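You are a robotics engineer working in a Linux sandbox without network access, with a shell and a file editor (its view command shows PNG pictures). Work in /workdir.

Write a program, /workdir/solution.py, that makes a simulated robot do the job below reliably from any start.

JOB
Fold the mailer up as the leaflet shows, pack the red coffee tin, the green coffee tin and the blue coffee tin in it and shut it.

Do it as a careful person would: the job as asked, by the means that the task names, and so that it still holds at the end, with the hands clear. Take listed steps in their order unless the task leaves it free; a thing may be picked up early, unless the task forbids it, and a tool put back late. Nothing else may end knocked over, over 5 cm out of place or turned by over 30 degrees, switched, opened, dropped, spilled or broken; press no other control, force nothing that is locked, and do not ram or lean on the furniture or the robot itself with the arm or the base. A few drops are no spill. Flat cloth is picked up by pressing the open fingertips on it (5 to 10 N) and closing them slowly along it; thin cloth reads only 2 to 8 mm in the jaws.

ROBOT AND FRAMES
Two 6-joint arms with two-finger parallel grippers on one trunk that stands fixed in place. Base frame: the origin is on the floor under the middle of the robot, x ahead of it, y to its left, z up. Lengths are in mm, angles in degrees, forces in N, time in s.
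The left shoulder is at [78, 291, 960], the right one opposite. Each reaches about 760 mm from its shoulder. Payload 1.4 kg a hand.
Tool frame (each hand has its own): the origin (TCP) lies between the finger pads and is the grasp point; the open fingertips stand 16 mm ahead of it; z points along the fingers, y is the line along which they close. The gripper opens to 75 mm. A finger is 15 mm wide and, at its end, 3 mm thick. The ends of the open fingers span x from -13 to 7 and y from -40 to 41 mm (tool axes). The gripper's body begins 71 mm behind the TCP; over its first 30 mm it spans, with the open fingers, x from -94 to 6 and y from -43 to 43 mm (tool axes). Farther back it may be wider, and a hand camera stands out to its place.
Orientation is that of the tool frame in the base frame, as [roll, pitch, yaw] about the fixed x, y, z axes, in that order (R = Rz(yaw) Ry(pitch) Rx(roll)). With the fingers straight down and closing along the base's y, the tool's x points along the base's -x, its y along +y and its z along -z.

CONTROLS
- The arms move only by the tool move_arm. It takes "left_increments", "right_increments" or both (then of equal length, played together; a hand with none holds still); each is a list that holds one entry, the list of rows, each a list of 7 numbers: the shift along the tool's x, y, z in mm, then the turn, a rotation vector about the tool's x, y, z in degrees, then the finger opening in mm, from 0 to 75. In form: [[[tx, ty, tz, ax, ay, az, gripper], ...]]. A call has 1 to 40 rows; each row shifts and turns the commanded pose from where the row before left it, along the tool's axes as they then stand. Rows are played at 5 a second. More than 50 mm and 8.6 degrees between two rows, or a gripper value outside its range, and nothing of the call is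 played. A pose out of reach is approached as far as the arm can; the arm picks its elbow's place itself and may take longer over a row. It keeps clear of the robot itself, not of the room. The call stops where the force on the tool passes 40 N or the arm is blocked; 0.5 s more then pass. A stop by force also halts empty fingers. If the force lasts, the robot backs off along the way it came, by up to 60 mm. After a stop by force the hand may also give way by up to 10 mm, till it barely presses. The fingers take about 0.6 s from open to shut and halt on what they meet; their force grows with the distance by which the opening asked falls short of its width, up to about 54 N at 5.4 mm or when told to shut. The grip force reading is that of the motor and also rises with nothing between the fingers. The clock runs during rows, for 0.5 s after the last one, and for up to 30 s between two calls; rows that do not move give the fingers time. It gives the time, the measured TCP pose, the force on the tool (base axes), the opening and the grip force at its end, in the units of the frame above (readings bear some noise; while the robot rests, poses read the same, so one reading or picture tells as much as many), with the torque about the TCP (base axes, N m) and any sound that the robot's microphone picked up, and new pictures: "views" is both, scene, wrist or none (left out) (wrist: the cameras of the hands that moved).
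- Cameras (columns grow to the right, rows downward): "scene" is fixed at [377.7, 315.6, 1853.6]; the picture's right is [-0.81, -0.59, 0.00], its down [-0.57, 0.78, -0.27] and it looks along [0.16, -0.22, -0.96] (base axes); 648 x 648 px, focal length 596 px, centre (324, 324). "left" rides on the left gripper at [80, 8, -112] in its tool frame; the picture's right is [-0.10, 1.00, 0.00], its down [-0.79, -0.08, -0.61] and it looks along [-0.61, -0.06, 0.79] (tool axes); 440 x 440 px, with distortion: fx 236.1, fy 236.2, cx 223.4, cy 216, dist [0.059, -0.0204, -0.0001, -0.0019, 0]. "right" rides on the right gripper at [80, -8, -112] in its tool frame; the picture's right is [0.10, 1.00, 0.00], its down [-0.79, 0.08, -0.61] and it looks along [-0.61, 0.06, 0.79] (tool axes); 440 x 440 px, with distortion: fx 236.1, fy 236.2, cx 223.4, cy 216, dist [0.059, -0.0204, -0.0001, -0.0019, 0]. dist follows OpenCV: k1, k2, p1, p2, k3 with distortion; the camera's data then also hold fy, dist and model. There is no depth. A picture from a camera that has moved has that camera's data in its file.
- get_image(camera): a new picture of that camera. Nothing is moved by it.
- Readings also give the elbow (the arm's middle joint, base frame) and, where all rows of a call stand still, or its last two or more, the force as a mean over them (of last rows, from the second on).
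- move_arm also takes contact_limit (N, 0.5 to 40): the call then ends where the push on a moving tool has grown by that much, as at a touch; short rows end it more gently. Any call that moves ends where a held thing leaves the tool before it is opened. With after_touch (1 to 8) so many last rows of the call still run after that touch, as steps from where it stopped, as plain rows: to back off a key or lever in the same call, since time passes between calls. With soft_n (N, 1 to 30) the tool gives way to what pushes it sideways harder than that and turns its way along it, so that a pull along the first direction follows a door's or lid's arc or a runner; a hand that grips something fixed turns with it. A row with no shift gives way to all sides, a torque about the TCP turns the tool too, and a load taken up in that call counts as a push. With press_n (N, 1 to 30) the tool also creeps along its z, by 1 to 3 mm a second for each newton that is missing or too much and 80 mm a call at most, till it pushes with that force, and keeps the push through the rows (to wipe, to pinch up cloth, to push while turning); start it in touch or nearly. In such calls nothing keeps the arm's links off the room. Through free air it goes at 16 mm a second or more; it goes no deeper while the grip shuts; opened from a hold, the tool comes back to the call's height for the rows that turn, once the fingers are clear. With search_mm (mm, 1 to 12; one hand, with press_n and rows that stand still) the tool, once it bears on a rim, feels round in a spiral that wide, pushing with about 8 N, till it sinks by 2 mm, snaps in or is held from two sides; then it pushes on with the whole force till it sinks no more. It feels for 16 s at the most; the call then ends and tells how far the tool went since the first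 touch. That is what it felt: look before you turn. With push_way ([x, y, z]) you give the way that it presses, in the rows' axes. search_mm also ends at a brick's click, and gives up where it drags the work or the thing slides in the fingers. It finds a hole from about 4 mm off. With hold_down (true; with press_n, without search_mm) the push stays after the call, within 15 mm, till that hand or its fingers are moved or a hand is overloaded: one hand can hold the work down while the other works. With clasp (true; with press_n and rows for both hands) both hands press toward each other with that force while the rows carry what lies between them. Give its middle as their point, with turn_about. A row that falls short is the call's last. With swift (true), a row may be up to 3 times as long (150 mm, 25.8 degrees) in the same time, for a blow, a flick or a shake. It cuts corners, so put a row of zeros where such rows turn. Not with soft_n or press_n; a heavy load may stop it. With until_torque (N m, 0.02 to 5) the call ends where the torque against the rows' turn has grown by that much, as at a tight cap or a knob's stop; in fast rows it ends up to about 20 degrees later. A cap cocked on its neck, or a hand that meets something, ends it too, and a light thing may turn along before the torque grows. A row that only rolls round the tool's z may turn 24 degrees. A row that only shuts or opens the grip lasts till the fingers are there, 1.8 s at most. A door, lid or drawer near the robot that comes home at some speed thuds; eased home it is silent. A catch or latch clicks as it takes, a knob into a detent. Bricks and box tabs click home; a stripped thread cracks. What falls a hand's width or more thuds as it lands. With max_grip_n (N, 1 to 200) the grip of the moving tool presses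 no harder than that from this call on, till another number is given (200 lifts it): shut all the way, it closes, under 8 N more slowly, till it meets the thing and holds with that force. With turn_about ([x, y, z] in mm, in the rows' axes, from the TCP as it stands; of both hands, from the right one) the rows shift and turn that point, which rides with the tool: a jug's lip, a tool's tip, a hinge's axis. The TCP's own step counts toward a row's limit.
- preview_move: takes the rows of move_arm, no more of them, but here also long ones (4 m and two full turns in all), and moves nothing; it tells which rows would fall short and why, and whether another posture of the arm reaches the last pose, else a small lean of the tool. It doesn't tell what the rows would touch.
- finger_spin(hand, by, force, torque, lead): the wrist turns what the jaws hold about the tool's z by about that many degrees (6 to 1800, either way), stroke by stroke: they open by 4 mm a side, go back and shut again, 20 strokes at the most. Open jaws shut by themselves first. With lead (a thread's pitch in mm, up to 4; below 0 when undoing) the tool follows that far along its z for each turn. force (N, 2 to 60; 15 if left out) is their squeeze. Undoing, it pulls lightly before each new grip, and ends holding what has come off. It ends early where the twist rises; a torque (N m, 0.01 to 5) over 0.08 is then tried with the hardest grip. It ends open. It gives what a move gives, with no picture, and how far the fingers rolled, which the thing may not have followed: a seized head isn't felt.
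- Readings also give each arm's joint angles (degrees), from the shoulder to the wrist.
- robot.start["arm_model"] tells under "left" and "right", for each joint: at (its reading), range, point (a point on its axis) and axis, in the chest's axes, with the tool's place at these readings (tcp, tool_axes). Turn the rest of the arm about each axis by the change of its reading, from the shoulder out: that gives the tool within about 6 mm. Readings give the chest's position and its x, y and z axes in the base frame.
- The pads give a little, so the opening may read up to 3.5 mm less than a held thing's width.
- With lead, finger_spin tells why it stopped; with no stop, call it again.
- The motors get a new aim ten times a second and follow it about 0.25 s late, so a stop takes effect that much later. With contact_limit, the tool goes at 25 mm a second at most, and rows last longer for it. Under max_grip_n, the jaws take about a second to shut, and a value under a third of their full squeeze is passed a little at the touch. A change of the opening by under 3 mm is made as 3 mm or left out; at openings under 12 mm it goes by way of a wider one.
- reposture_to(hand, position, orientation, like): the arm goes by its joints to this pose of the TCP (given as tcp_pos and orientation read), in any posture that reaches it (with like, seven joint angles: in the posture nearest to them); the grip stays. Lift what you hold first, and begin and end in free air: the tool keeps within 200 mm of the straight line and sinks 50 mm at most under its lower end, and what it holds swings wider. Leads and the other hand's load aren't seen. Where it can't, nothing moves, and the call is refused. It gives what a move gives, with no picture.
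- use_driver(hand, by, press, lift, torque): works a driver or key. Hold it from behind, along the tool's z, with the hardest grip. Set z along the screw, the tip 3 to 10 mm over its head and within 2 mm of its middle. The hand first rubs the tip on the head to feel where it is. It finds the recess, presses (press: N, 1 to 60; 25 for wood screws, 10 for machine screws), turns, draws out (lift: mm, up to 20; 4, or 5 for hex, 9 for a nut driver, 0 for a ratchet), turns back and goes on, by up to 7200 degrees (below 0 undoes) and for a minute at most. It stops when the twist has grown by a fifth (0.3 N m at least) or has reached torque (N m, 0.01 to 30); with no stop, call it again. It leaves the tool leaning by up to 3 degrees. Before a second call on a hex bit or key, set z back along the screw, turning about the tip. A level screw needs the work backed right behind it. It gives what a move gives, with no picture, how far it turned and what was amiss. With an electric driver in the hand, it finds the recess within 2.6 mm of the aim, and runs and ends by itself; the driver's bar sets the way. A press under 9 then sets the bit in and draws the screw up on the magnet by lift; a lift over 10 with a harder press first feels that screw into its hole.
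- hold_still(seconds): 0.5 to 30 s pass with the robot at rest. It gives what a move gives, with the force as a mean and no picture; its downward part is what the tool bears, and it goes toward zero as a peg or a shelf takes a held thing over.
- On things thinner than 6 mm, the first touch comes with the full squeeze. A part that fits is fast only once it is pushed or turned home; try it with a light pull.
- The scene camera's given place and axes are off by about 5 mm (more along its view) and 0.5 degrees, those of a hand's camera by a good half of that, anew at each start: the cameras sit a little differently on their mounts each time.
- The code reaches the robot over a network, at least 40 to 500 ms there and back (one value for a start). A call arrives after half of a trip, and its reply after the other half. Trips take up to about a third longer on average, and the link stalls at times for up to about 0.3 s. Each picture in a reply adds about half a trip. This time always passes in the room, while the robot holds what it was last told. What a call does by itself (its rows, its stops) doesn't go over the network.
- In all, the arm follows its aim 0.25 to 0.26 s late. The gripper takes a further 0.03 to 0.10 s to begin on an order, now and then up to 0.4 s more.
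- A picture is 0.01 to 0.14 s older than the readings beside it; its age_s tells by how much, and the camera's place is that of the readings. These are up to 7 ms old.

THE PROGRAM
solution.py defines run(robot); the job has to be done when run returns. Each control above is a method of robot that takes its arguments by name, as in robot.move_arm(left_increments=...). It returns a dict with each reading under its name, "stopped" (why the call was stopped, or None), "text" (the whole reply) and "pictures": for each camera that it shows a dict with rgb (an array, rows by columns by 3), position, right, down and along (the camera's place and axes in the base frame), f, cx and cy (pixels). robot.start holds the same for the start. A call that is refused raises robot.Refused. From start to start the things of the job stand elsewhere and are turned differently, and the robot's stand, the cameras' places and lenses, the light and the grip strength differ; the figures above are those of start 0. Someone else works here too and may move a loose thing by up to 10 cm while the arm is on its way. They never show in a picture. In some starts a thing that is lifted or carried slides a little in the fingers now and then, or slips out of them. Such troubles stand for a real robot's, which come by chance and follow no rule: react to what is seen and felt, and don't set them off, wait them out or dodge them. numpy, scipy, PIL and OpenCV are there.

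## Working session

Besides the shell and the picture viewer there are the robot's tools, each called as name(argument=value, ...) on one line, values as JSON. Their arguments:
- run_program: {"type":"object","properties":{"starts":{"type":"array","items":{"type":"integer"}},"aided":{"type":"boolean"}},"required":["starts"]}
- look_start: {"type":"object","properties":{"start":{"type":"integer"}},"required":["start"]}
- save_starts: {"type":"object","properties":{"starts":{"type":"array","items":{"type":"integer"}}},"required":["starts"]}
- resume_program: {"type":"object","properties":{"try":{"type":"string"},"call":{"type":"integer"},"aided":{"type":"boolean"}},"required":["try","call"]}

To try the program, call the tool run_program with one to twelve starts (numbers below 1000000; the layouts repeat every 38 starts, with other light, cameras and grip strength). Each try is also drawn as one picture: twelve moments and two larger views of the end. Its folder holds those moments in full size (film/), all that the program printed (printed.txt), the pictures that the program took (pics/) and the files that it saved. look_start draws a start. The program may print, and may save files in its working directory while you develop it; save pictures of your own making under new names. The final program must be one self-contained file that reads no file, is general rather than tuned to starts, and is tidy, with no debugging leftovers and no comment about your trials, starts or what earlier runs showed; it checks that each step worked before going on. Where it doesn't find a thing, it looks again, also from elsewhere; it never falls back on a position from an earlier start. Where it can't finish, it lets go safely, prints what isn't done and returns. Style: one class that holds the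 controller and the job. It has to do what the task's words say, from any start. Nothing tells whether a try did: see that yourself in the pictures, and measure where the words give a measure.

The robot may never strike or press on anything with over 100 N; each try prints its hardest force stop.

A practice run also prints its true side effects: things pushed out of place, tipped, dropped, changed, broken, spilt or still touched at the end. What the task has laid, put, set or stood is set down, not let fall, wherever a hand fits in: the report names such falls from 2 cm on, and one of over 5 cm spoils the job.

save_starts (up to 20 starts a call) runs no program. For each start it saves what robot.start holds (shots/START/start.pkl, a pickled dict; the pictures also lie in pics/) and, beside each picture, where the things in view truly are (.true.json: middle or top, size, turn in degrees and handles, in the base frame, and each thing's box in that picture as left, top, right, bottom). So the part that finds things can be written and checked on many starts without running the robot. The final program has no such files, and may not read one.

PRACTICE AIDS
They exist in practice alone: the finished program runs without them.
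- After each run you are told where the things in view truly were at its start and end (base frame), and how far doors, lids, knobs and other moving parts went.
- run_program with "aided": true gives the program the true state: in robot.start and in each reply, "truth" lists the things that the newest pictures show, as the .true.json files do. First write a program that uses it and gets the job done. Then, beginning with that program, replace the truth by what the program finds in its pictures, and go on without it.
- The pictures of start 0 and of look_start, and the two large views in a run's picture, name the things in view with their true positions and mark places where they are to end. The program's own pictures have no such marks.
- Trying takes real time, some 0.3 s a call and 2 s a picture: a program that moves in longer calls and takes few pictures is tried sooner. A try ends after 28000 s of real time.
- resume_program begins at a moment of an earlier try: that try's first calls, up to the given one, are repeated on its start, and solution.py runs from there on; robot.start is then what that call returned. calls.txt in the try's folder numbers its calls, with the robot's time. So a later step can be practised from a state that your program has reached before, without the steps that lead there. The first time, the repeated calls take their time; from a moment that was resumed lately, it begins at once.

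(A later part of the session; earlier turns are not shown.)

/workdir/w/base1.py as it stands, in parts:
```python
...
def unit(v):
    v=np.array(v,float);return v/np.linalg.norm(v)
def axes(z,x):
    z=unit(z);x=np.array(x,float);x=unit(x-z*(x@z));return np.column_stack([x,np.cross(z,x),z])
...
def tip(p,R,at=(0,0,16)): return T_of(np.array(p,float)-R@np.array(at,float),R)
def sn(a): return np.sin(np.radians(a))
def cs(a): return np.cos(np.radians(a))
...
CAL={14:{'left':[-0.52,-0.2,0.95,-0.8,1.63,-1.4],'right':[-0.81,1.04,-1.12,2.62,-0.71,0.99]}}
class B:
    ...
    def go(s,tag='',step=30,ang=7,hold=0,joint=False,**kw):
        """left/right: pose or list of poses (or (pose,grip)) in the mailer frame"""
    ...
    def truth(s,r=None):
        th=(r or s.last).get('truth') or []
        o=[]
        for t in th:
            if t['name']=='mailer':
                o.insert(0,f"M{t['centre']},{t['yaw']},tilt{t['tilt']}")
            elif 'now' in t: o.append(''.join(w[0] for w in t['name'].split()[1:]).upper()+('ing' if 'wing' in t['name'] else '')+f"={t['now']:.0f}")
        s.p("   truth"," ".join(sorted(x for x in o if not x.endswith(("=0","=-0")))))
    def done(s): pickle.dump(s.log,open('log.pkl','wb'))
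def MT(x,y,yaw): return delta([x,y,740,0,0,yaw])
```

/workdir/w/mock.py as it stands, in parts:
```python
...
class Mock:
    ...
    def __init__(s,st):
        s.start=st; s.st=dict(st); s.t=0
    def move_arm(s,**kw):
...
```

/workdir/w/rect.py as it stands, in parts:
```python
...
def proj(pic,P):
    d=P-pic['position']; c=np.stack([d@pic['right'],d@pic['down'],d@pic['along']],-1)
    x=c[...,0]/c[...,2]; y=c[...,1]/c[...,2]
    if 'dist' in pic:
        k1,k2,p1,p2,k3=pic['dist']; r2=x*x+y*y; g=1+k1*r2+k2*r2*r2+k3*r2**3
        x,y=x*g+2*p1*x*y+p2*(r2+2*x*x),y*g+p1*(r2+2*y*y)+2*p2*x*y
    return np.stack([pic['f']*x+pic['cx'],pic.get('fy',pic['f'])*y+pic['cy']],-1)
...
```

```bash
cd /workdir; for d in 006 007 008; do echo == $d; ls runs/${d}_start14; cut -c1-150 runs/${d}_start14/log.txt | head -70; done; cat w/rect.py w/mont.py
```

```text
== 006
calls.txt
film
film.png
log.pkl
log.txt
pics
printed.txt
solution.py
1 pre l tip [-28.1   1.5  61.6] err [2.  1.5 1.6] F [-1.5 -3.3  0.6] w 0.0  
1 pre r tip [246.8   0.4  60.5] err [2.7 0.3 0.5] F [ 0.3 -0.4  0.8] w 0.0  
2 down l tip [-29.5   1.6   7. ] err [0.5 1.6 2. ] F [1.  0.5 0.2] w 0.0  
2 down r tip [245.3   0.7   5.7] err [1.3 0.7 0.7] F [ 0.1 -0.8  1.5] w 0.0  
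3 down l tip [-29.7   1.1  -0. ] err [0.4 1.1 4. ] F [-0.4 -1.2  7.4] w 0.0  
3 down r tip [244.7   0.1  -0.2] err [0.6 0.1 1.3] F [ 1.4 -0.7  5. ] w 0.0  
4 in r tip [243.1  -0.9  -1. ] err [10.3 -0.9  0.6] F [ 7.4  1.8 13.1] w 0.0  
5 z0 r tip [243.3  -0.5  -0.7] err [10.5 -0.6 -0.6] F [4.8 0.4 8.2] w 0.0  
6 z1 r tip [242.7  -0.3  -0.3] err [10.  -0.4 -1.7] F [3.1 1.  1.2] w 0.0  
7 z3 r tip [242.6  -0.5   0.3] err [ 9.8 -0.5 -2.6] F [ 2.7 -0.8 -0.3] w 0.0  
   truth BW=0 FW=0 LBE=0 LFE=0 LOW=0 LWT=-0 M[353.0, 66.0, 741.0],-102.0,tilt0 RBE=0 RFE=0 RIW=0 ROW=0 RWT=0
8 z5 r tip [242.3  -0.9   3. ] err [ 9.6 -1.  -1.8] F [ 3.3  0.  -0.4] w 0.0  
9 z8 r tip [242.1  -0.7   6.1] err [ 9.3 -0.8 -1.8] F [ 2.9  0.2 -1.1] w 0.0  
   truth BW=-0 FW=0 LBE=0 LFE=0 LOW=0 LWT=-0 M[353.0, 66.0, 741.0],-102.0,tilt0 RBE=0 RFE=0 RIW=0 ROW=2 RWT=1
10 a10 r tip [240.8  -0.8  18.6] err [ 9.7 -0.9 -1.8] F [ 2.3  0.5 -1.7] w 0.0  
   truth BW=0 FW=0 LBE=0 LFE=0 LOW=0 LWT=-0 M[353.0, 66.0, 741.0],-102.0,tilt0 RBE=0 RFE=0 RIW=3 ROW=5 RWT=3
11 a20 r tip [226.7   0.5  40.7] err [ 1.7  0.5 -0.6] F [ 0.   0.  -1.6] w 0.0  
   truth BW=-0 FW=0 LBE=0 LFE=0 LOW=0 LWT=-0 M[353.0, 66.0, 741.0],-102.0,tilt0 RBE=0 RFE=0 RIW=1 ROW=0 RWT=1
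12 a30 r tip [216.7   0.2  59.9] err [ 0.9  0.2 -1.1] F [ 0.3  0.7 -1.3] w 0.0  
   truth BW=-0 FW=0 LBE=0 LFE=0 LOW=0 LWT=-0 M[353.0, 66.0, 741.0],-102.0,tilt0 RBE=0 RFE=0 RIW=1 ROW=0 RWT=1
13 a45 r tip [196.6  -0.9  86.2] err [ 0.6 -0.9 -0.5] F [ 0.5  0.4 -0.8] w 0.0  
   truth BW=-0 FW=0 LBE=0 LFE=0 LOW=0 LWT=-0 M[353.0, 66.0, 741.0],-102.0,tilt0 RBE=0 RFE=0 RIW=1 ROW=0 RWT=1
14 a60 r tip [169.9   0.  107.8] err [-0.3  0.   1.4] F [ 1.4 -1.6 -0.1] w 0.0  
   truth BW=-0 FW=0 LBE=0 LFE=0 LOW=0 LWT=-0 M[353.0, 66.0, 741.0],-102.0,tilt0 RBE=0 RFE=0 RIW=1 ROW=0 RWT=1
15 a75 r tip [140.6  -0.2 120. ] err [ 0.3 -0.2  1.2] F [ 1.7 -1.6 -0.2] w 0.0  
   truth BW=-0 FW=0 LBE=0 LFE=0 LOW=0 LWT=-0 M[353.0, 66.0, 741.0],-102.0,tilt0 RBE=0 RFE=0 RIW=1 ROW=-0 RWT=1
16 a90 r tip [108.5   0.1 124.3] err [0.3 0.1 1.3] F [ 2.  -1.7 -0.2] w 0.0  
   truth BW=-0 FW=0 LBE=0 LFE=0 LOW=0 LWT=-0 M[353.0, 66.0, 741.0],-102.0,tilt0 RBE=0 RFE=0 RIW=1 ROW=-0 RWT=1
   truth BW=-0 FW=0 LBE=0 LFE=0 LOW=0 LWT=-0 M[353.0, 66.0, 741.0],-102.0,tilt0 RBE=0 RFE=0 RIW=1 ROW=-0 RWT=1
18 off r tip [259.6  -0.2 139.6] err [-0.4 -0.2 -0.4] F [-0.5  1.4 -0. ] w 0.0  
   truth BW=-0 FW=0 LBE=0 LFE=0 LIW=-0 LOW=0 LWT=-0 M[353.0, 66.0, 741.0],-102.0,tilt0 RBE=0 RIW=1 ROW=-0 RWT=1
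19 wait r tip [259.7  -0.3 139.5] err [-0.3 -0.3 -0.5] F [-0.5  1.1  0. ] w 0.0  
   truth BW=-0 FW=0 LBE=0 LFE=0 LIW=-0 LOW=0 LWT=-0 M[353.0, 66.0, 741.0],-102.0,tilt0 RBE=0 RIW=1 ROW=-0 RWT=1
== 007
calls.txt
film
film.png
log.pkl
log.txt
pics
printed.txt
solution.py
1 pre l tip [-28.6   1.8  61.7] err [1.4 1.8 1.7] F [0.1 0.6 1.2] w 0.0  
1 pre r tip [246.9  -0.2  60.8] err [ 2.9 -0.2  0.8] F [-0.6  1.4 -0.5] w 0.0  
2 down l tip [-30.    1.2   6.5] err [0.1 1.2 1.5] F [-0.7 -2.7  2.1] w 0.0  
2 down r tip [245.2   0.9   5.9] err [1.2 0.8 0.9] F [-0.5  0.2  1.6] w 0.0  
3 down l tip [-30.1   0.6  -0.6] err [-0.   0.6  6.4] F [-0.4 -0.7 13.1] w 0.0  
3 down r tip [244.3   0.4  -0.4] err [0.3 0.3 1.1] F [1.7 0.2 5.2] w 0.0  
4 in r tip [242.4  -0.1  -0.4] err [ 9.7 -0.3 -0.3] F [6.1 1.  5.8] w 0.0  
5 in r tip [241.8  -0.1  -0.3] err [18.4 -0.4 -1.6] F [9.  2.8 8. ] w 0.0  
6 a3 r tip [239.7  -2.2   3.1] err [16.2 -2.3 -3.6] F [ 4.9  1.1 -1.9] w 0.0  
   truth M[353.0, 68.0, 741.0],-102.0,tilt0 ROW=1
7 a10 r tip [237.3  -2.3  18.1] err [15.4 -2.3 -2.5] F [ 4.1  2.1 -1.1] w 0.0  
   truth M[353.0, 69.0, 741.0],-102.0,tilt0 RIW=3 ROW=4 RWT=4
8 a15 r tip [235.5  -2.1  27.5] err [15.8 -2.2 -2.8] F [ 4.7  1.  -0.8] w 0.0  
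   truth M[353.0, 69.0, 741.0],-102.0,tilt0 RIW=6 ROW=6 RWT=6
9 a20 r tip [232.3  -2.1  37.2] err [15.7 -2.1 -2.6] F [ 4.6  0.7 -0.8] w 0.0  
   truth M[353.0, 69.0, 741.0],-102.0,tilt0 RIW=8 ROW=8 RWT=9
10 a30 r tip [208.1   0.6  57.7] err [ 1.   0.5 -0.3] F [ 0.2  0.1 -1.4] w 0.0  
   truth M[353.0, 69.0, 741.0],-102.0,tilt0
11 a45 r tip [189.   -1.   80.8] err [ 0.  -1.  -0.8] F [ 0.4  0.1 -1.2] w 0.0  
   truth M[353.0, 69.0, 741.0],-102.0,tilt0
12 a60 r tip [164.1   0.8  99.1] err [-1.2  0.7 -0.6] F [ 1.8 -1.4  0.3] w 0.0  
   truth M[353.0, 69.0, 741.0],-102.0,tilt0
13 a75 r tip [137.   -0.2 112.1] err [-0.8 -0.3  1. ] F [ 2.5 -1.5 -0.1] w 0.0  
   truth M[353.0, 69.0, 741.0],-102.0,tilt0
14 a90 r tip [107.5   1.5 116.4] err [-0.7  1.5  1.4] F [ 1.9 -1.3  0.3] w 0.0  
   truth M[353.0, 69.0, 741.0],-102.0,tilt0
   truth M[353.0, 69.0, 741.0],-102.0,tilt0
16 off r tip [259.4   0.9 139.5] err [-0.7  0.9 -0.5] F [-0.6  0.8 -0.3] w 0.0  
   truth M[353.0, 69.0, 741.0],-102.0,tilt0
17 wait r tip [259.4   1.  139.6] err [-0.7  1.  -0.4] F [-0.3  0.1 -0.6] w 0.0  
   truth M[353.0, 69.0, 741.0],-102.0,tilt0
18 pre r tip [170.3  95.9   7. ] err [-1.8  0.9  2. ] F [ 0.9 -0.1  1.3] w 0.0  
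19 down r tip [170.1  95.6   1. ] err [-1.9  0.6  2.5] F [ 0.7 -0.4  3.5] w 0.0  
20 in r tip [167.5  95.    1. ] err [ 6.9 -0.   1.1] F [3.6 1.1 5.1] w 0.0  
21 in r tip [150.8  94.7   2.5] err [ 0.6 -0.4  1.1] F [ 1.8 -2.   0.8] w 0.0  
22 a10 r tip [149.9  95.5   7.8] err [ 0.4  0.5 -1. ] F [-0.2  0.5 -1.4] w 0.0  
   truth M[353.0, 69.0, 741.0],-102.0,tilt0
23 a20 r tip [148.1  96.   16.9] err [0.7 0.9 0.6] F [-0.1  0.4 -1.4] w 0.0  
   truth M[353.0, 69.0, 741.0],-102.0,tilt0
24 a30 r tip [145.5  96.5  24.3] err [1.4 1.4 0.9] F [-0.3  0.4 -1. ] w 0.0  
   truth M[353.0, 69.0, 741.0],-102.0,tilt0
25 a45 r tip [137.4  95.9  33.4] err [0.6 0.9 0.6] F [ 1.2 -1.  -0.4] w 0.0  
   truth M[353.0, 69.0, 741.0],-102.0,tilt0
26 a60 r tip [127.1  96.2  40.6] err [-0.4  1.2  0.7] F [ 1.7 -2.2  0.2] w 0.0  
   truth M[353.0, 69.0, 741.0],-102.0,tilt0
27 a75 r tip [115.7  95.7  46.7] err [-0.9  0.7  2.2] F [ 2.  -2.3  0.3] w 0.0  
   truth M[353.0, 69.0, 741.0],-102.0,tilt0
28 a90 r tip [104.6  95.2  48.1] err [-0.3  0.2  2.1] F [ 0.3 -0.2 -0.1] w 0.0  
   truth M[353.0, 69.0, 741.0],-102.0,tilt0
29 off r tip [259.1   0.2 139.7] err [-0.9  0.2 -0.3] F [-0.9  0.7 -0.5] w 0.0  
   truth M[353.0, 69.0, 741.0],-102.0,tilt0
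== 008
calls.txt
film
film.png
log.pkl
log.txt
pics
printed.txt
solution.py
  !! margin pre right 0 -126.3 [  23.9   51.4  166.2 -130.1   55.6  -91. ]
1 pre l tip [  5.   42.4 122.1] err [ 15.2 -17.7  18.1] F [-1.1 -2.3 -0.2] w 75.0  
1 pre r tip [117.2  89.4  77.9] err [ -3.6  86.1 -68.5] F [-0.2  0.2 -1.8] w 0.0  
  !! margin pre right 0 -106.7 [  45.1   41.1  146.6 -100.3   34.4  -91. ]
2 pre r tip [-10.1 122.3  65.4] err [  1.2 119.2 -96.1] F [ 9.8 -3.3  1.7] w 0.0  
   truth 
  !! margin pre right 0 -87.5 [  32.2   42.1  162.6 -117.2   47.4  -91. ]
4 pre r tip [ 78.1 107.3  84.5] err [ -2.7 104.1 -76.9] F [-1.1  1.2 -2.9] w 0.0  
  !! margin pre right 0 -82.5 [ 26.2  25.2 158.1 -95.8  53.3  -1. ]
5 pre r tip [ 75.7 101.1  86.2] err [ -5.  102.8 -75.2] F [ 0.8 -1.5  2.7] w 0.0  
  !! margin pre right 0 -14.4 [ 38.5  30.  144.  -86.5  41.   -1. ]
6 pre r tip [ -3.7 117.   67.4] err [  0.6 118.7 -94.1] F [ 0.9 -1.3  1.3] w 0.0  
   truth 
   truth 
9 pre r tip [ -3.8 118.2  67.5] err [  0.4 119.9 -94. ] F [ 0.5 -0.4  1.4] w 15.0  
   truth 
import pickle,cv2,numpy as np,json
def proj(pic,P):
    d=P-pic['position']; c=np.stack([d@pic['right'],d@pic['down'],d@pic['along']],-1)
    x=c[...,0]/c[...,2]; y=c[...,1]/c[...,2]
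    if 'dist' in pic:
        k1,k2,p1,p2,k3=pic['dist']; r2=x*x+y*y; g=1+k1*r2+k2*r2*r2+k3*r2**3
        x,y=x*g+2*p1*x*y+p2*(r2+2*x*x),y*g+p1*(r2+2*y*y)+2*p2*x*y
    return np.stack([pic['f']*x+pic['cx'],pic.get('fy',pic['f'])*y+pic['cy']],-1)
def rect(pic,c,yaw,s=2,ur=(-270,270),vr=(-160,350),z=743):
    a=np.radians(yaw); U,V=np.meshgrid(np.arange(ur[0],ur[1],1/s),np.arange(vr[1],vr[0],-1/s))
    P=np.stack([c[0]+U*np.cos(a)-V*np.sin(a),c[1]+U*np.sin(a)+V*np.cos(a),U*0+z],-1)
    q=proj(pic,P).astype(np.float32)-0.5
    return cv2.remap(pic['rgb'][:,:,::-1].copy(),q[...,0],q[...,1],cv2.INTER_CUBIC)
if __name__=='__main__':
    # average of all scene pictures, aligned by ECC
    ims=[]
    for s in range(38):
        d=pickle.load(open(f'shots/{s}/start.pkl','rb'))
        m=[t for t in json.load(open(f'shots/{s}/pics/000_scene.true.json'))['things'] if t['name']=='mailer'][0]
        ims.append(rect(d['pictures']['scene'],m['centre'],m['yaw']))
    log=pickle.load(open('runs/003_start13/log.pkl','rb'))
    ref=rect(log[2][2]['pictures']['scene'],[360,104],-84)
    cv2.imwrite('w/r0.png',np.hstack([ref,ims[22]]))
import sys,cv2,numpy as np,glob,os
def mont(files,out,cols=3,size=640):
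    ims=[]
    for f in files:
        im=cv2.imread(f); s=size/max(im.shape[:2])
        im=cv2.resize(im,None,fx=s,fy=s,interpolation=cv2.INTER_CUBIC if s>1 else cv2.INTER_AREA)
        c=np.zeros((size,size,3),np.uint8); c[:im.shape[0],:im.shape[1]]=im[:size,:size]
        cv2.putText(c,os.path.basename(f)[:-4],(5,20),0,0.6,(0,255,255),2); ims.append(c)
    while len(ims)%cols: ims.append(ims[0]*0)
    cv2.imwrite(out,np.vstack([np.hstack(ims[i:i+cols]) for i in range(0,len(ims),cols)]))
if __name__=='__main__':
    mont(sys.argv[3:],'/workdir/w/m.png',int(sys.argv[1]),int(sys.argv[2]))
```

```bash
cd /workdir; cat > w/t5.py <<'E'
import pickle,cv2,numpy as np,json,sys
sys.path.insert(0,'w')
from rect import proj
ims=[]
for s in [0,3,5,8,13,14,19,22,26,30,33,36]:
    d=pickle.load(open(f'shots/{s}/start.pkl','rb')); pic=d['pictures']['scene']
    Y,X=np.meshgrid(np.arange(600,-560,-2.5),np.arange(900,-100,-2.5))
    q=proj(pic,np.stack([X,Y,X*0+741],-1)).astype(np.float32)-.5
    im=cv2.remap(pic['rgb'][:,:,::-1].copy(),q[...,0],q[...,1],cv2.INTER_LINEAR)
    im=np.clip(255*(im/255.)**.7,0,255).astype(np.uint8)
    for x in(0,200,400): cv2.line(im,(0,int((900-x)/2.5)),(470,int((900-x)/2.5)),(0,255,255),1)
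    cv2.line(im,(240,0),(240,400),(0,255,255),1); cv2.putText(im,str(s),(5,20),0,.7,(255,255,0),2); ims.append(im)
cv2.imwrite('w/m.png',np.vstack([np.hstack(ims[i:i+4]) for i in(0,4,8)]))
E
python3 w/t5.py
```

```text
(no output)
```

View /workdir/w/m.png

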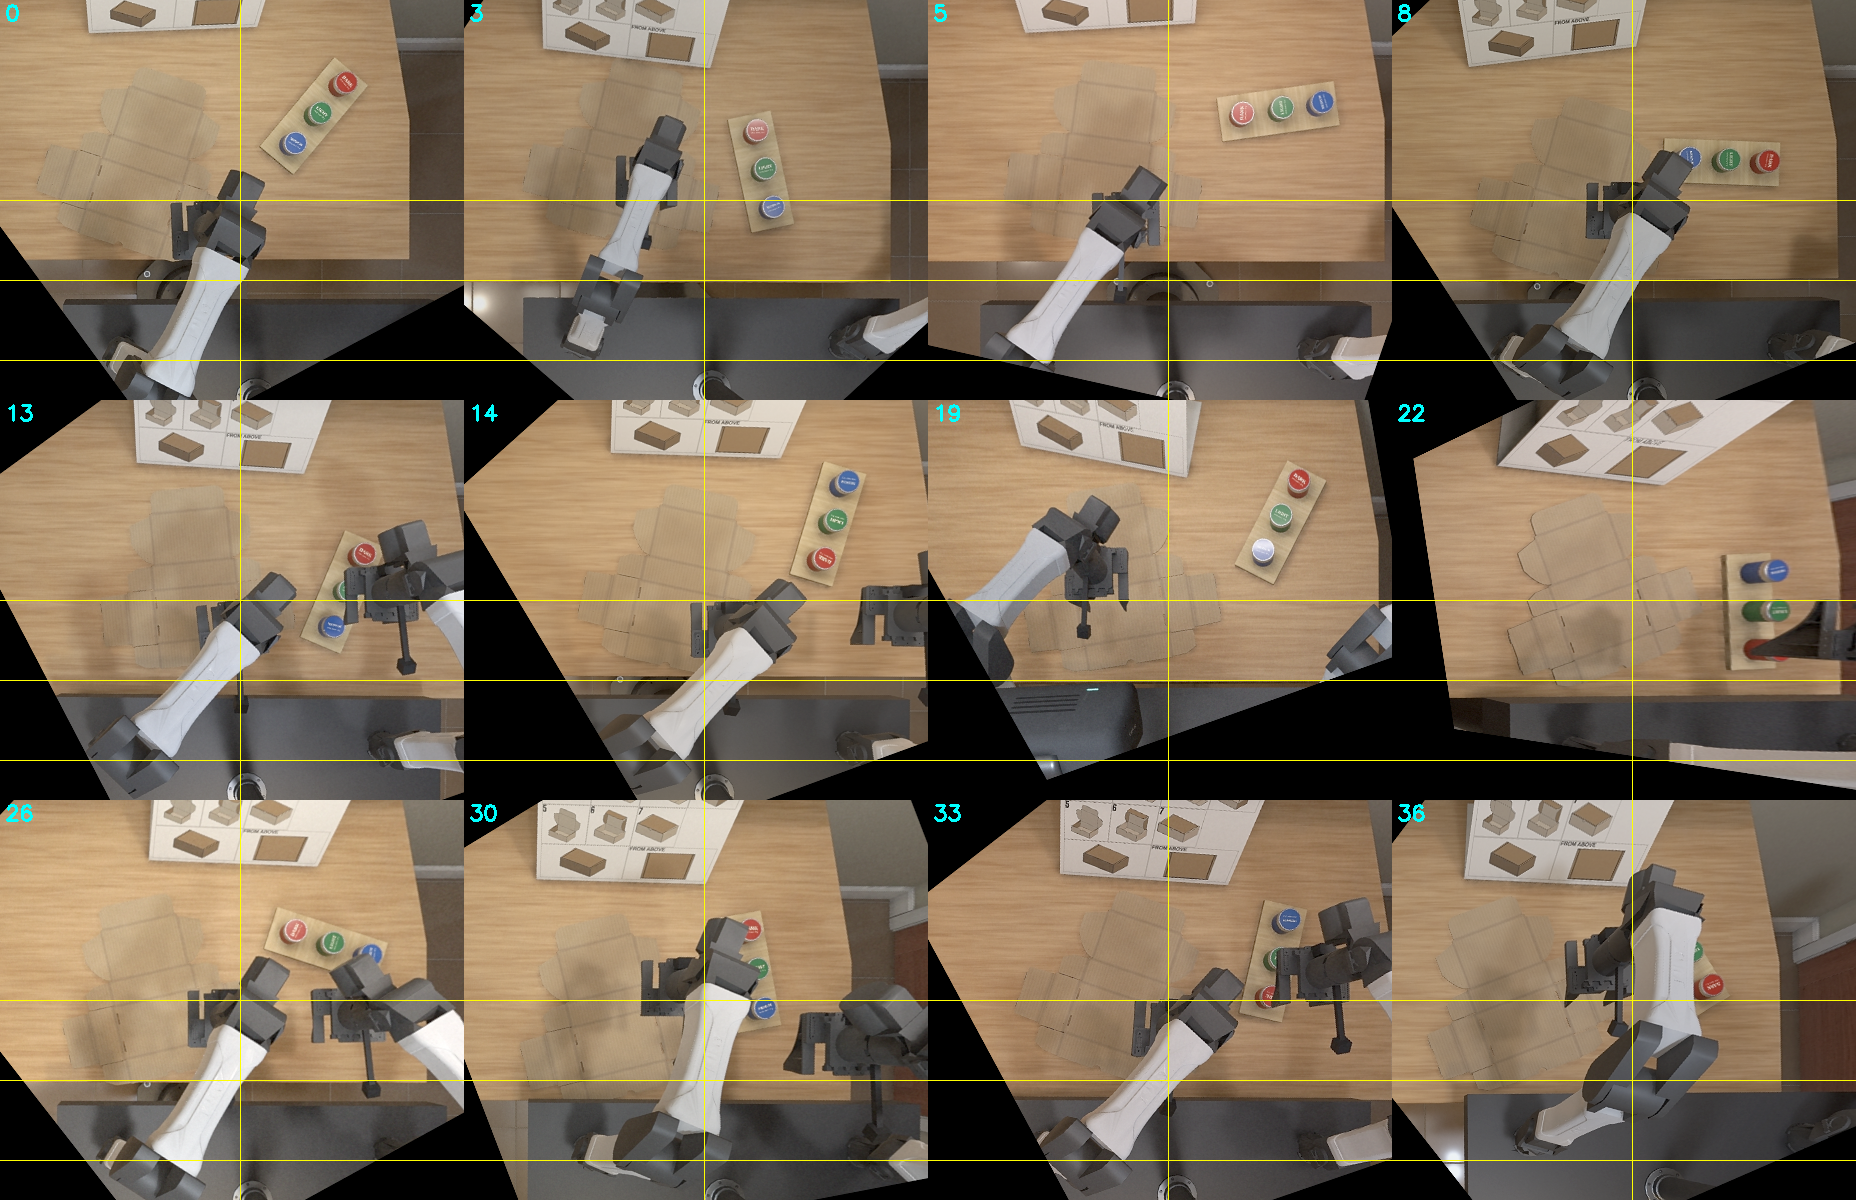

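```bash
cd /workdir; cat w/base1.py - > solution.py <<'E'
def run(robot):
    b=B(robot,MT(351.6,65.8,-102),CAL[14])
    W=68
    def P(A,Bp,lean=0):
        A=np.array(A,float);Bp=np.array(Bp,float); y=unit(Bp-A)
        z=np.array([-sn(lean),0,-cs(lean)]); z=unit(z-y*(y@z)); R=np.column_stack([np.cross(y,z),y,z])
        return tip((A+Bp)/2,R,at=(8,0,16))
    H=lambda z: tip([10,0,z],axes([0,0,-1],[0,-1,0]))
    b.go('pre',left=(H(60),0),right=(P([246,-35,70],[254,35,70]),W),joint=True)
    b.go('down',left=H(6),right=P([246,-35,6],[254,35,6]),step=15,hold=2)
    b.go('down',left=H(-8),right=P([246,-35,-2],[254,35,-2]),step=4,hold=2,views='wrist')
    b.go('in',right=P([231,-35,0],[239,35,0]),step=3,hold=2,views='wrist')
    for z in(5,12,20):
        b.go('lift%d'%z,right=P([230,-34,z],[240,34,1]),step=2,ang=1.5,views='scene')
    b.go('swap',right=P([231,-34,20],[227,34,1]),step=2,ang=2,views='both')
    b.go('swap',right=P([244,-34,20],[222,34,1]),step=2,ang=2,views='scene')
    b.go('level',right=P([240,-34,3],[222,34,3],10),step=3,ang=3,views='scene')
    b.go('lean',right=P([215,-34,9],[215,34,9],28),step=3,ang=3,views='both')
    for u,z in((195,12),(170,15),(150,25)):
        b.go('push%d'%u,right=P([u,-35,z],[u,35,z],28),step=5,hold=3,views='scene')
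    arc=lambda a,r=50,l=28: P([108.3+r*cs(a),-35,1.5+r*sn(a)],[108.3+r*cs(a),35,1.5+r*sn(a)],l)
    b.go('rel',right=P([230,-35,12],[230,35,12],28),hold=3,views='scene')
    for a in(70,90,110,125):
        b.go('a%d'%a,right=[arc(x) for x in np.linspace(30,a,6)],step=10,hold=3,views='scene')
        b.go('rel',right=[arc(x) for x in np.linspace(a,20,4)]+[P([200,-35,15],[200,35,15],28)],hold=3,views='scene')
    b.go('wait',right=None,hold=39,views='scene')
    b.done()
E
python3 w/mock.py 14
```

```text
margin pre right 0 -22.2 [ 18.7   2.7 139.7  35.1   0.7 125.4]
margin down right 0 -22.2 [ 18.7  15.6 144.9  17.    0.7 125.4]
margin down right 0 -22.2 [ 18.7  17.5 145.2  14.7   0.7 125.4]
margin in right 0 -31.4 [ 21.8  18.2 143.2  16.    0.7 128.5]
margin lift5 right 0 -32.8 [ 20.4  19.1 140.6  20.3   2.8 128.9]
margin lift12 right 0 -30.6 [ 17.9  21.9 135.6  27.2   6.2 126.1]
margin lift20 right 0 -22.3 [ 15.4  25.6 129.7  34.9   9.5 123. ]
margin swap right 0 -9.9 [ 17.1  28.6 124.7  38.4   7.2 113.1]
margin push170 right 0 -10.0 [ 18.   24.  149.1 -10.2  24.9 121.3]
margin push150 right 0 -22.6 [ 22.   22.4 147.   -8.2  23.8 125.5]
margin rel right 0 -5.5 [  4.   22.9 152.6  -6.   27.6 106.1]
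margin a70 right 0 -21.7 [ 21.7  21.9 147.2  -7.7  23.9 125.2]
margin a70 right 1 -24.0 [ 22.4  20.6 146.6  -6.2  23.7 126. ]
margin a70 right 2 -26.7 [ 23.3  19.6 146.   -4.9  23.5 126.9]
margin a70 right 3 -29.8 [ 24.3  18.9 145.2  -3.8  23.2 127.9]
margin a70 right 4 -33.1 [ 25.4  18.4 144.4  -2.9  22.9 129. ]
margin a70 right 5 -36.5 [ 26.5  18.3 143.5  -2.3  22.5 130.2]
margin rel right 0 -36.5 [ 26.5  18.3 143.5  -2.3  22.5 130.2]
margin rel right 1 -29.5 [ 24.2  18.9 145.3  -3.9  23.2 127.8]
margin rel right 2 -23.6 [ 22.3  20.8 146.7  -6.4  23.8 125.9]
margin rel right 3 -19.4 [ 21.   23.8 147.7  -9.8  24.1 124.5]
margin rel right 4 -4.8 [ 11.4  22.8 151.3  -8.2  26.4 114.2]
margin a90 right 0 -21.7 [ 21.7  21.9 147.2  -7.7  23.9 125.2]
margin a90 right 1 -25.3 [ 22.9  20.1 146.3  -5.5  23.6 126.4]
margin a90 right 2 -29.8 [ 24.3  18.9 145.2  -3.8  23.2 127.9]
margin a90 right 3 -34.8 [ 25.9  18.3 143.9  -2.6  22.7 129.6]
margin a90 right 4 -40.0 [ 27.6  18.4 142.5  -1.9  22.2 131.3]
margin a90 right 5 -45.1 [ 29.3  19.1 141.   -1.7  21.6 133. ]
margin rel right 0 -45.1 [ 29.3  19.1 141.   -1.7  21.6 133. ]
margin rel right 1 -35.1 [ 26.   18.3 143.8  -2.5  22.7 129.7]
margin rel right 2 -25.8 [ 23.   19.9 146.2  -5.3  23.6 126.6]
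margin rel right 3 -19.4 [ 21.   23.8 147.7  -9.8  24.1 124.5]
margin rel right 4 -4.8 [ 11.4  22.8 151.3  -8.2  26.4 114.2]
margin a110 right 0 -21.7 [ 21.7  21.9 147.2  -7.7  23.9 125.2]
margin a110 right 1 -26.7 [ 23.3  19.6 146.   -4.9  23.5 126.9]
margin a110 right 2 -33.1 [ 25.4  18.4 144.4  -2.9  22.9 129. ]
margin a110 right 3 -40.0 [ 27.6  18.4 142.5  -1.9  22.2 131.3]
margin a110 right 4 -46.8 [ 29.8  19.4 140.5  -1.8  21.5 133.6]
margin a110 right 5 -53.0 [ 31.9  21.4 138.6  -2.5  20.8 135.7]
margin rel right 0 -53.0 [ 31.9  21.4 138.6  -2.5  20.8 135.7]
margin rel right 1 -40.8 [ 27.9  18.5 142.3  -1.8  22.1 131.6]
margin rel right 2 -28.2 [ 23.8  19.2 145.6  -4.3  23.3 127.4]
margin rel right 3 -19.4 [ 21.   23.8 147.7  -9.8  24.1 124.5]
margin rel right 4 -4.8 [ 11.4  22.8 151.3  -8.2  26.4 114.2]
margin a125 right 0 -21.7 [ 21.7  21.9 147.2  -7.7  23.9 125.2]
margin a125 right 1 -27.9 [ 23.7  19.3 145.7  -4.4  23.4 127.3]
margin a125 right 2 -35.6 [ 26.2  18.3 143.7  -2.4  22.6 129.9]
margin a125 right 3 -43.9 [ 28.9  18.9 141.4  -1.7  21.8 132.6]
margin a125 right 4 -51.5 [ 31.4  20.8 139.1  -2.2  20.9 135.2]
margin a125 right 5 -57.9 [ 33.5  23.8 137.   -3.8  20.2 137.3]
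margin rel right 0 -57.9 [ 33.5  23.8 137.   -3.8  20.2 137.3]
margin rel right 1 -51.8 [ 29.3  19.1 141.   -1.7  21.6 133. ]
margin rel right 2 -37.9 [ 24.4  18.8 145.1  -3.7  23.1 128.1]
margin rel right 3 -24.9 [ 21.   23.8 147.7  -9.8  24.1 124.5]
margin rel right 4 -4.8 [ 11.4  22.8 151.3  -8.2  26.4 114.2]
mock time 69
```

```bash
cd /workdir; cat w/base1.py - > solution.py <<'E'
def run(robot):
    b=B(robot,MT(351.6,65.8,-102),CAL[14])
    W=68
    def P(A,Bp,lean=0):
        A=np.array(A,float)*[-1,1,1];Bp=np.array(Bp,float)*[-1,1,1]; y=unit(A-Bp)
        z=np.array([sn(lean),0,-cs(lean)]); z=unit(z-y*(y@z)); R=np.column_stack([np.cross(y,z),y,z])
        return tip((A+Bp)/2,R,at=(8,0,16))
    H=lambda z: tip([0,0,z],axes([-sn(20),0,-cs(20)],[0,-1,0]))
    b.go('pre',left=(P([246,-35,70],[254,35,70]),W),joint=True)
    b.go('pre',right=(H(60),0),joint=True)
    b.go('down',right=H(7),left=P([246,-35,6],[254,35,6]),step=15,hold=2)
    b.go('down',right=H(-8),left=P([246,-35,-3],[254,35,-3]),step=4,hold=2,views='wrist')
    b.go('in',left=P([231,-35,-1.5],[239,35,-1.5]),step=3,hold=2,views='wrist')
    for z in(5,12,20):
        b.go('lift%d'%z,left=P([230,-34,z],[240,34,0]),step=2,ang=1.5,views='scene')
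    b.go('swap',left=P([231,-34,20],[227,34,0]),step=2,ang=2,views='both')
    b.go('swap',left=P([244,-34,20],[222,34,0]),step=2,ang=2,views='scene')
    b.go('level',left=P([240,-34,3],[222,34,3],10),step=3,ang=3,views='scene')
    b.go('lean',left=P([215,-34,9],[215,34,9],28),step=3,ang=3,views='both')
    for u,z in((195,12),(170,15),(150,25)):
        b.go('push%d'%u,left=P([u,-35,z],[u,35,z],28),step=5,hold=3,views='scene')
    arc=lambda a,r=50,l=28: P([108.3+r*cs(a),-35,1.5+r*sn(a)],[108.3+r*cs(a),35,1.5+r*sn(a)],l)
    b.go('rel',left=P([230,-35,12],[230,35,12],28),hold=3,views='scene')
    for a in(70,90,110,125):
        b.go('a%d'%a,left=[arc(x) for x in np.linspace(30,a,6)],step=10,hold=3,views='scene')
        b.go('rel',left=[arc(x) for x in np.linspace(a,20,4)]+[P([200,-35,15],[200,35,15],28)],hold=3,views='scene')
    b.go('wait',left=None,hold=39,views='scene')
    b.done()
E
python3 w/mock.py 14
```

```text
mock time 72
```

run_program(starts=[14], aided=true)

```text
start 14: the program ran to its end; ended at 74 s after 25 calls; force stops 0; side effects: mailer is still touched; picture: runs/014_start14/film.png
truly, at the start (base frame, mm): mailer middle [353.0, 66.0, 741.0], turned -102.0 degrees; coffee tin middle [488.0, -280.0, 768.0], turned 64.0 degrees; mailer inside top [357.0, 65.0, 743.0], turned -102.0 degrees; coffee tin middle [579.0, -307.0, 768.0], turned 73.0 degrees; coffee tin middle [670.0, -334.0, 768.0], turned 82.0 degrees; mailer front wall middle [258.0, 86.0, 741.0], turned to 0.0 degrees (shut 90.0, open 0.0); mailer right front ear middle [231.0, -46.0, 741.0], turned to -0.0 degrees (shut 90.0, open 0.0); mailer right outer wall middle [324.0, -71.0, 741.0], turned to 0.0 degrees (shut 90.0, open 0.0);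 mailer right wall top middle [317.0, -106.0, 741.0], turned to 0.0 degrees (shut 90.0, open 0.0); mailer right inner wall middle [310.0, -139.0, 741.0], turned to 0.0 degrees (shut 90.0, open 0.0); mailer back wall middle [449.0, 45.0, 741.0], turned to -0.0 degrees (shut 90.0, open 0.0); mailer right back ear middle [420.0, -86.0, 741.0], turned to 0.0 degrees (shut 90.0, open 0.0); mailer left front ear middle [286.0, 217.0, 741.0], turned to -0.0 degrees (shut 90.0, open 0.0); mailer left outer wall middle [382.0, 202.0, 741.0], turned to 0.0 degrees (shut 90.0, open 0.0); mailer left wall top middle [389.0, 237.0, 741.0], turned to 0.0 degrees (shut 90.0, open 0.0); mailer left back ear middle [476.0, 177.0, 741.0], turned to 0.0 degrees (shut 90.0, open 0.0)
truly, at the end (base frame, mm): mailer middle [353.0, 58.0, 741.0], turned -102.0 degrees; coffee tin middle [488.0, -280.0, 768.0], turned 64.0 degrees; mailer inside top [357.0, 57.0, 743.0], turned -102.0 degrees; coffee tin middle [579.0, -307.0, 768.0], turned 73.0 degrees; coffee tin middle [670.0, -334.0, 768.0], turned 82.0 degrees; mailer left inner wall middle [395.0, 263.0, 742.0], turned to 0.0 degrees (shut 90.0, open 0.0); mailer left wall top middle [388.0, 229.0, 742.0], turned to -0.1 degrees (shut 90.0, open 0.0); mailer left outer wall middle [381.0, 195.0, 742.0], turned to 0.0 degrees (shut 90.0, open 0.0); mailer front wall middle [257.0, 78.0, 742.0], turned to 0.0 degrees (shut 90.0, open 0.0); mailer back wall middle [449.0, 38.0, 741.0], turned to 0.0 degrees (shut 90.0, open 0.0); mailer left back ear middle [475.0, 171.0, 742.0], turned to 0.0 degrees (shut 90.0, open 0.0); mailer left front ear middle [286.0, 210.0, 742.0], turned to 0.0 degrees (shut 90.0, open 0.0); mailer right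 outer wall middle [324.0, -79.0, 742.0], turned to 0.1 degrees (shut 90.0, open 0.0); mailer right front ear middle [231.0, -54.0, 742.0], turned to 0.0 degrees (shut 90.0, open 0.0); mailer right back ear middle [420.0, -93.0, 742.0], turned to 0.0 degrees (shut 90.0, open 0.0); mailer right wall top middle [317.0, -113.0, 742.0], turned to 0.0 degrees (shut 90.0, open 0.0)
truly, parts that move: mailer front wall turns from 90 (shut) to 0 (open) degrees: 0 at the start, 0 to 0 on the way, 0 at the end; mailer right front ear turns from 90 (shut) to 0 (open) degrees: -0 at the start, -0 to -0 on the way, 0 at the end; mailer right outer wall turns from 90 (shut) to 0 (open) degrees: 0 at the start, 0 to 0.1 on the way, 0.1 at the end; mailer right wall top turns from 90 (shut) to 0 (open) degrees: 0 at the start, 0 to 0 on the way, 0 at the end; mailer right inner wall turns from 90 (shut) to 0 (open) degrees: 0 at the start, 0 to 0 on the way, 0 at the end; mailer back wall turns from 90 (shut) to 0 (open) degrees: -0 at the start, -0 to -0 on the way, 0 at the end; mailer right back ear turns from 90 (shut) to 0 (open) degrees: 0 at the start, 0 to 0 on the way, 0 at the end; mailer left front ear turns from 90 (shut) to 0 (open) degrees: -0 at the start, -0 to -0 on the way, 0 at the end
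```

```bash
cd /workdir; cut -c1-150 $(ls -d runs/* | tail -1)/log.txt
```

```text
1 pre l tip [-257.9   -3.5   72.6] err [ 0.  -2.6  2.6] F [-1.7  3.2 -0.8] w 68.0  
2 pre r tip [ 1.2 -1.4 59.8] err [ 1.1 -1.5 -0.2] F [ 0.2 -0.2  0.9] w 0.0  
3 down l tip [-259.3   -0.7    7.8] err [-1.4  0.2  1.8] F [ 0.  -0.2  1.1] w 68.0  
3 down r tip [0.5 0.  8.2] err [ 0.4 -0.   1.2] F [-0.  -0.4  1.2] w 0.0  
4 down l tip [-258.7   -0.8   -1.7] err [-0.7  0.1  1.3] F [ 0.2 -1.1  1.2] w 68.0  
4 down r tip [-0.7 -1.9  0.3] err [-0.5 -1.6  8.2] F [ 6.9 -0.3 15.5] w 0.0  
   truth M[353.0, 66.0, 741.0],-102.0,tilt0
5 in l tip [-251.6   -0.9   -2.5] err [-8.1  0.  -1. ] F [-4.8 -0.3  2.1] w 68.0  
   truth M[353.0, 66.0, 741.0],-102.0,tilt0
6 lift5 l tip [-252.1   -2.6    1.7] err [-8.6 -1.4 -0.8] F [-3.3 -1.5 -0.2] w 68.0  
   truth LIW=1 LOW=2 LWT=1 M[353.0, 66.0, 741.0],-102.0,tilt0
7 lift12 l tip [-251.5   -3.4    5.4] err [-8.  -2.2 -0.6] F [-0.7 -3.6  0.6] w 68.0  
   truth LIW=2 LOW=4 LWT=2 M[353.0, 66.0, 741.0],-102.0,tilt0
8 lift20 l tip [-246.3    0.1   11.3] err [-3.2  1.2  1.4] F [ 0.2 -2.2  0.2] w 68.0  
   truth LIW=1 LWT=1 M[353.0, 66.0, 741.0],-102.0,tilt0
9 swap l tip [-248.1    2.1    8.8] err [-10.4   1.6  -1.2] F [-3.8 -1.1  2.1] w 68.0  
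   truth M[353.0, 66.0, 741.0],-102.0,tilt0
10 swap l tip [-255.8    5.7    9.5] err [-14.1   3.2  -0.6] F [-5.1  0.5 -0.1] w 67.8  
   truth M[353.0, 66.0, 741.0],-102.0,tilt0
11 level l tip [-255.     4.    -0.9] err [-15.1   2.   -2.4] F [-5.5  1.2  0.6] w 67.8  
   truth M[353.0, 66.0, 741.0],-102.0,tilt0
12 lean l tip [-238.1    4.9    1.2] err [-15.    4.8  -3.5] F [-6.8 -1.1  7.5] w 68.0  
   truth M[353.0, 66.0, 741.0],-102.0,tilt0
13 push195 l tip [-233.1    2.8    0.1] err [-29.1   2.8  -7.3] F [-22.4  -0.4  18. ] w 68.0  
   truth M[353.0, 66.0, 741.0],-102.0,tilt0
14 push170 l tip [-216.4    3.2    0.9] err [-36.7   3.2  -9.2] F [-25.5  -0.5  22. ] w 68.0  
   truth M[353.0, 56.0, 741.0],-102.0,tilt0
15 push150 l tip [-159.5    1.2   20.1] err [-2.4  1.2 -1.1] F [-1.3  2.  -1.3] w 68.0  
   truth M[353.0, 57.0, 741.0],-102.0,tilt0
16 rel l tip [-236.7    3.8    9.8] err [0.3 3.8 1.6] F [ 0.6 -1.6  0.7] w 68.0  
   truth M[353.0, 57.0, 741.0],-102.0,tilt0
17 a70 l tip [-134.3    0.1   43.5] err [-1.8  0.2 -1.2] F [-1.   0.9 -0.6] w 68.0  
   truth M[353.0, 57.0, 741.0],-102.0,tilt0
18 rel l tip [-209.1    2.1   11.3] err [-2.   2.1  0. ] F [ 0.5 -0.6  0.6] w 68.0  
   truth M[353.0, 57.0, 741.0],-102.0,tilt0
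19 a90 l tip [-117.4   -0.3   46. ] err [-2.  -0.2 -1.7] F [-0.7  1.7 -1. ] w 68.0  
   truth M[353.0, 57.0, 741.0],-102.0,tilt0
20 rel l tip [-208.1    0.     9.3] err [-1.1  0.1 -1.9] F [ 1.1 -1.6  0.9] w 68.0  
   truth M[353.0, 58.0, 741.0],-102.0,tilt0
21 a110 l tip [-100.8   -1.6   44. ] err [-2.5 -1.6 -0.7] F [-0.8  1.9 -1.3] w 68.0  
   truth M[353.0, 58.0, 741.0],-102.0,tilt0
22 rel l tip [-209.8    0.2   11. ] err [-2.8  0.2 -0.3] F [ 0.9 -1.8  0.8] w 68.0  
   truth M[353.0, 58.0, 741.0],-102.0,tilt0
23 a125 l tip [-87.9   0.1  37.8] err [-1.2  0.1 -0.9] F [-0.1 -1.3  1.1] w 68.0  
   truth M[353.0, 58.0, 741.0],-102.0,tilt0
24 rel l tip [-207.7   -0.4   10.6] err [-0.7 -0.3 -0.7] F [-0.  -0.7  1. ] w 68.0  
   truth M[353.0, 58.0, 741.0],-102.0,tilt0
25 wait l tip [-207.5   -0.5   10.5] err [-0.5 -0.5 -0.7] F [ 0.1 -0.2  0.7] w 68.0  
   truth M[353.0, 58.0, 741.0],-102.0,tilt0
```

```bash
cd /workdir; sed -i "s/={t\['now'\]:.0f}/={t['now']:.1f}/; s/(\"=0\",\"=-0\")/(\"=0.0\",\"=-0.0\",\"=0.1\",\"=-0.1\")/" w/base1.py; cat w/base1.py - > solution.py <<'E'
def run(robot):
    b=B(robot,MT(351.6,65.8,-102),CAL[14])
    W=68
    def P(A,Bp,lean=0):
        A=np.array(A,float)*[-1,1,1];Bp=np.array(Bp,float)*[-1,1,1]; y=unit(A-Bp)
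        z=np.array([sn(lean),0,-cs(lean)]); z=unit(z-y*(y@z)); R=np.column_stack([np.cross(y,z),y,z])
        return tip((A+Bp)/2,R,at=(8,0,16))
    H=lambda z: tip([0,0,z],axes([-sn(10),0,-cs(10)],[0,-1,0]))
    C=lambda u,z,l=0: tip([-u,0,z],axes([sn(l),0,-cs(l)],[0,-1,0]),at=(2,0,16))
    b.go('pre',left=(C(246,70),0),joint=True)
    b.go('pre',right=(H(60),0),joint=True)
    b.go('down',right=H(7),left=C(246,6),step=15,hold=2)
    b.go('down',right=H(-8),left=C(246,-4),step=4,hold=2)
    b.go('in',left=[C(238,-3),C(224,-2)],step=3,hold=2)
    b.go('up',left=[C(224,10)],step=2,hold=2,views='scene')
    b.go('up',left=[C(222,20)],step=2,hold=2,views='scene')
    b.go('up',left=[C(219,30)],step=2,hold=2,views='scene')
    b.go('hold',left=None,hold=39,views='scene')
    b.go('dn',left=[C(224,12)],step=2,hold=2,views='scene')
    b.go('dn',left=[C(232,7)],step=2,hold=2,views='scene')
    b.go('out',left=[C(255,7)],step=2,hold=2,views='scene')
    b.go('pre',left=[C(255,60)])
    b.go('pre',left=(P([247,-35,60],[257,35,60]),W),joint=True)
    b.go('down',left=P([247,-35,6],[257,35,6]),step=15,hold=2)
    b.go('down',left=P([247,-35,-4],[257,35,-4]),step=4,hold=2)
    b.go('in',left=P([225,-35,-2],[240,35,-2]),step=3,hold=2)
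    b.go('lift',left=P([225,-34,14],[240,34,-1]),step=2,ang=1.5,views='scene')
    b.go('swap',left=P([225,-34,14],[224,34,-1]),step=2,ang=2,views='both')
    b.go('swap',left=P([244,-34,12],[222,34,-1]),step=2,ang=2,views='scene')
    b.go('level',left=P([240,-34,3],[222,34,3],10),step=3,ang=3,views='scene')
    b.go('lean',left=P([220,-34,14],[220,34,14],28),step=3,ang=3,views='both')
    if abs([t for t in b.last['truth'] if t['name']=='mailer left outer wall'][0]['now'])<2: return b.done()
    for u,z in((195,16),(170,18),(150,25)):
        b.go('push%d'%u,left=P([u,-35,z],[u,35,z],28),step=5,hold=3,views='scene')
    arc=lambda a,r=50,l=28: P([108.3+r*cs(a),-35,1.5+r*sn(a)],[108.3+r*cs(a),35,1.5+r*sn(a)],l)
    b.go('rel',left=P([230,-35,14],[230,35,14],28),hold=3,views='scene')
    for a in(70,90,110,125):
        b.go('a%d'%a,left=[arc(x) for x in np.linspace(30,a,6)],step=10,hold=3,views='scene')
        b.go('rel',left=[arc(x) for x in np.linspace(a,20,4)]+[P([200,-35,15],[200,35,15],28)],hold=3,views='scene')
    b.go('wait',left=None,hold=39,views='scene')
    b.done()
E
cat >> w/mock.py <<'E'
E
sed -i "s/s.start=st; s.st=dict(st); s.t=0/s.start=st; s.st=dict(st); s.t=0; s.st['truth']=[dict(t,now=45) if 'now' in t else t for t in __import__('json').load(open(f'\/workdir\/shots\/{sys.argv[1]}\/pics\/000_scene.true.json'))['things']]/" w/mock.py; python3 w/mock.py 14
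```

```text
mock time 106
```

run_program(starts=[14], aided=true)

```text
start 14: the program ran to its end; ended at 108 s after 35 calls; force stops 0; side effects: mailer is still touched; picture: runs/015_start14/film.png
truly, at the start (base frame, mm): mailer middle [353.0, 66.0, 741.0], turned -102.0 degrees; coffee tin middle [488.0, -280.0, 768.0], turned 64.0 degrees; mailer inside top [357.0, 65.0, 743.0], turned -102.0 degrees; coffee tin middle [579.0, -307.0, 768.0], turned 73.0 degrees; coffee tin middle [670.0, -334.0, 768.0], turned 82.0 degrees; mailer front wall middle [258.0, 86.0, 741.0], turned to 0.0 degrees (shut 90.0, open 0.0); mailer right front ear middle [231.0, -46.0, 741.0], turned to -0.0 degrees (shut 90.0, open 0.0); mailer right outer wall middle [324.0, -71.0, 741.0], turned to 0.0 degrees (shut 90.0, open 0.0); mailer right wall top middle [317.0, -106.0, 741.0], turned to 0.0 degrees (shut 90.0, open 0.0); mailer right inner wall middle [310.0, -139.0, 741.0], turned to 0.0 degrees (shut 90.0, open 0.0); mailer back wall middle [449.0, 45.0, 741.0], turned to -0.0 degrees (shut 90.0, open 0.0); mailer right back ear middle [420.0, -86.0, 741.0], turned to 0.0 degrees (shut 90.0, open 0.0); mailer left front ear middle [286.0, 217.0, 741.0], turned to -0.0 degrees (shut 90.0, open 0.0); mailer left outer wall middle [382.0, 202.0, 741.0], turned to 0.0 degrees (shut 90.0, open 0.0); mailer left wall top middle [389.0, 237.0, 741.0], turned to 0.0 degrees (shut 90.0, open 0.0); mailer left back ear middle [476.0, 177.0, 741.0], turned to 0.0 degrees (shut 90.0, open 0.0)
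truly, at the end (base frame, mm): mailer middle [342.0, 17.0, 741.0], turned -104.0 degrees; coffee tin middle [488.0, -280.0, 768.0], turned 64.0 degrees; mailer inside top [346.0, 16.0, 743.0], turned -104.0 degrees; coffee tin middle [579.0, -307.0, 768.0], turned 73.0 degrees; coffee tin middle [670.0, -334.0, 768.0], turned 82.0 degrees; mailer left inner wall middle [391.0, 220.0, 743.0], turned to 1.0 degrees (shut 90.0, open 0.0); mailer left wall top middle [383.0, 187.0, 742.0], turned to 0.9 degrees (shut 90.0, open 0.0); mailer front wall middle [247.0, 40.0, 742.0], turned to 0.0 degrees (shut 90.0, open 0.0); mailer back wall middle [437.0, -6.0, 741.0], turned to 0.0 degrees (shut 90.0, open 0.0); mailer left outer wall middle [375.0, 153.0, 742.0], turned to 0.0 degrees (shut 90.0, open 0.0); mailer left front ear middle [280.0, 171.0, 742.0], turned to 0.0 degrees (shut 90.0, open 0.0); mailer left back ear middle [468.0, 125.0, 742.0], turned to 0.0 degrees (shut 90.0, open 0.0); mailer right outer wall middle [309.0, -119.0, 742.0], turned to 0.1 degrees (shut 90.0, open 0.0); mailer right front ear middle [216.0, -91.0, 742.0], turned to 0.0 degrees (shut 90.0, open 0.0); mailer right back ear middle [404.0, -137.0, 742.0], turned to 0.0 degrees (shut 90.0, open 0.0); mailer lid middle [531.0, -29.0, 741.0], turned to -0.0 degrees (shut 90.0, open 0.0)
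truly, parts that move: mailer front wall turns from 90 (shut) to 0 (open) degrees: 0 at the start, 0 to 0 on the way, 0 at the end; mailer right front ear turns from 90 (shut) to 0 (open) degrees: -0 at the start, -0 to -0 on the way, 0 at the end; mailer right outer wall turns from 90 (shut) to 0 (open) degrees: 0 at the start, 0 to 0.1 on the way, 0.1 at the end; mailer right wall top turns from 90 (shut) to 0 (open) degrees: 0 at the start, 0 to 0 on the way, 0 at the end; mailer right inner wall turns from 90 (shut) to 0 (open) degrees: 0 at the start, 0 to 0 on the way, 0 at the end; mailer back wall turns from 90 (shut) to 0 (open) degrees: -0 at the start, -0 to -0 on the way, 0 at the end; mailer right back ear turns from 90 (shut) to 0 (open) degrees: 0 at the start, 0 to 0 on the way, 0 at the end; mailer left front ear turns from 90 (shut) to 0 (open) degrees: -0 at the start, -0 to -0 on the way, 0 at the end
```

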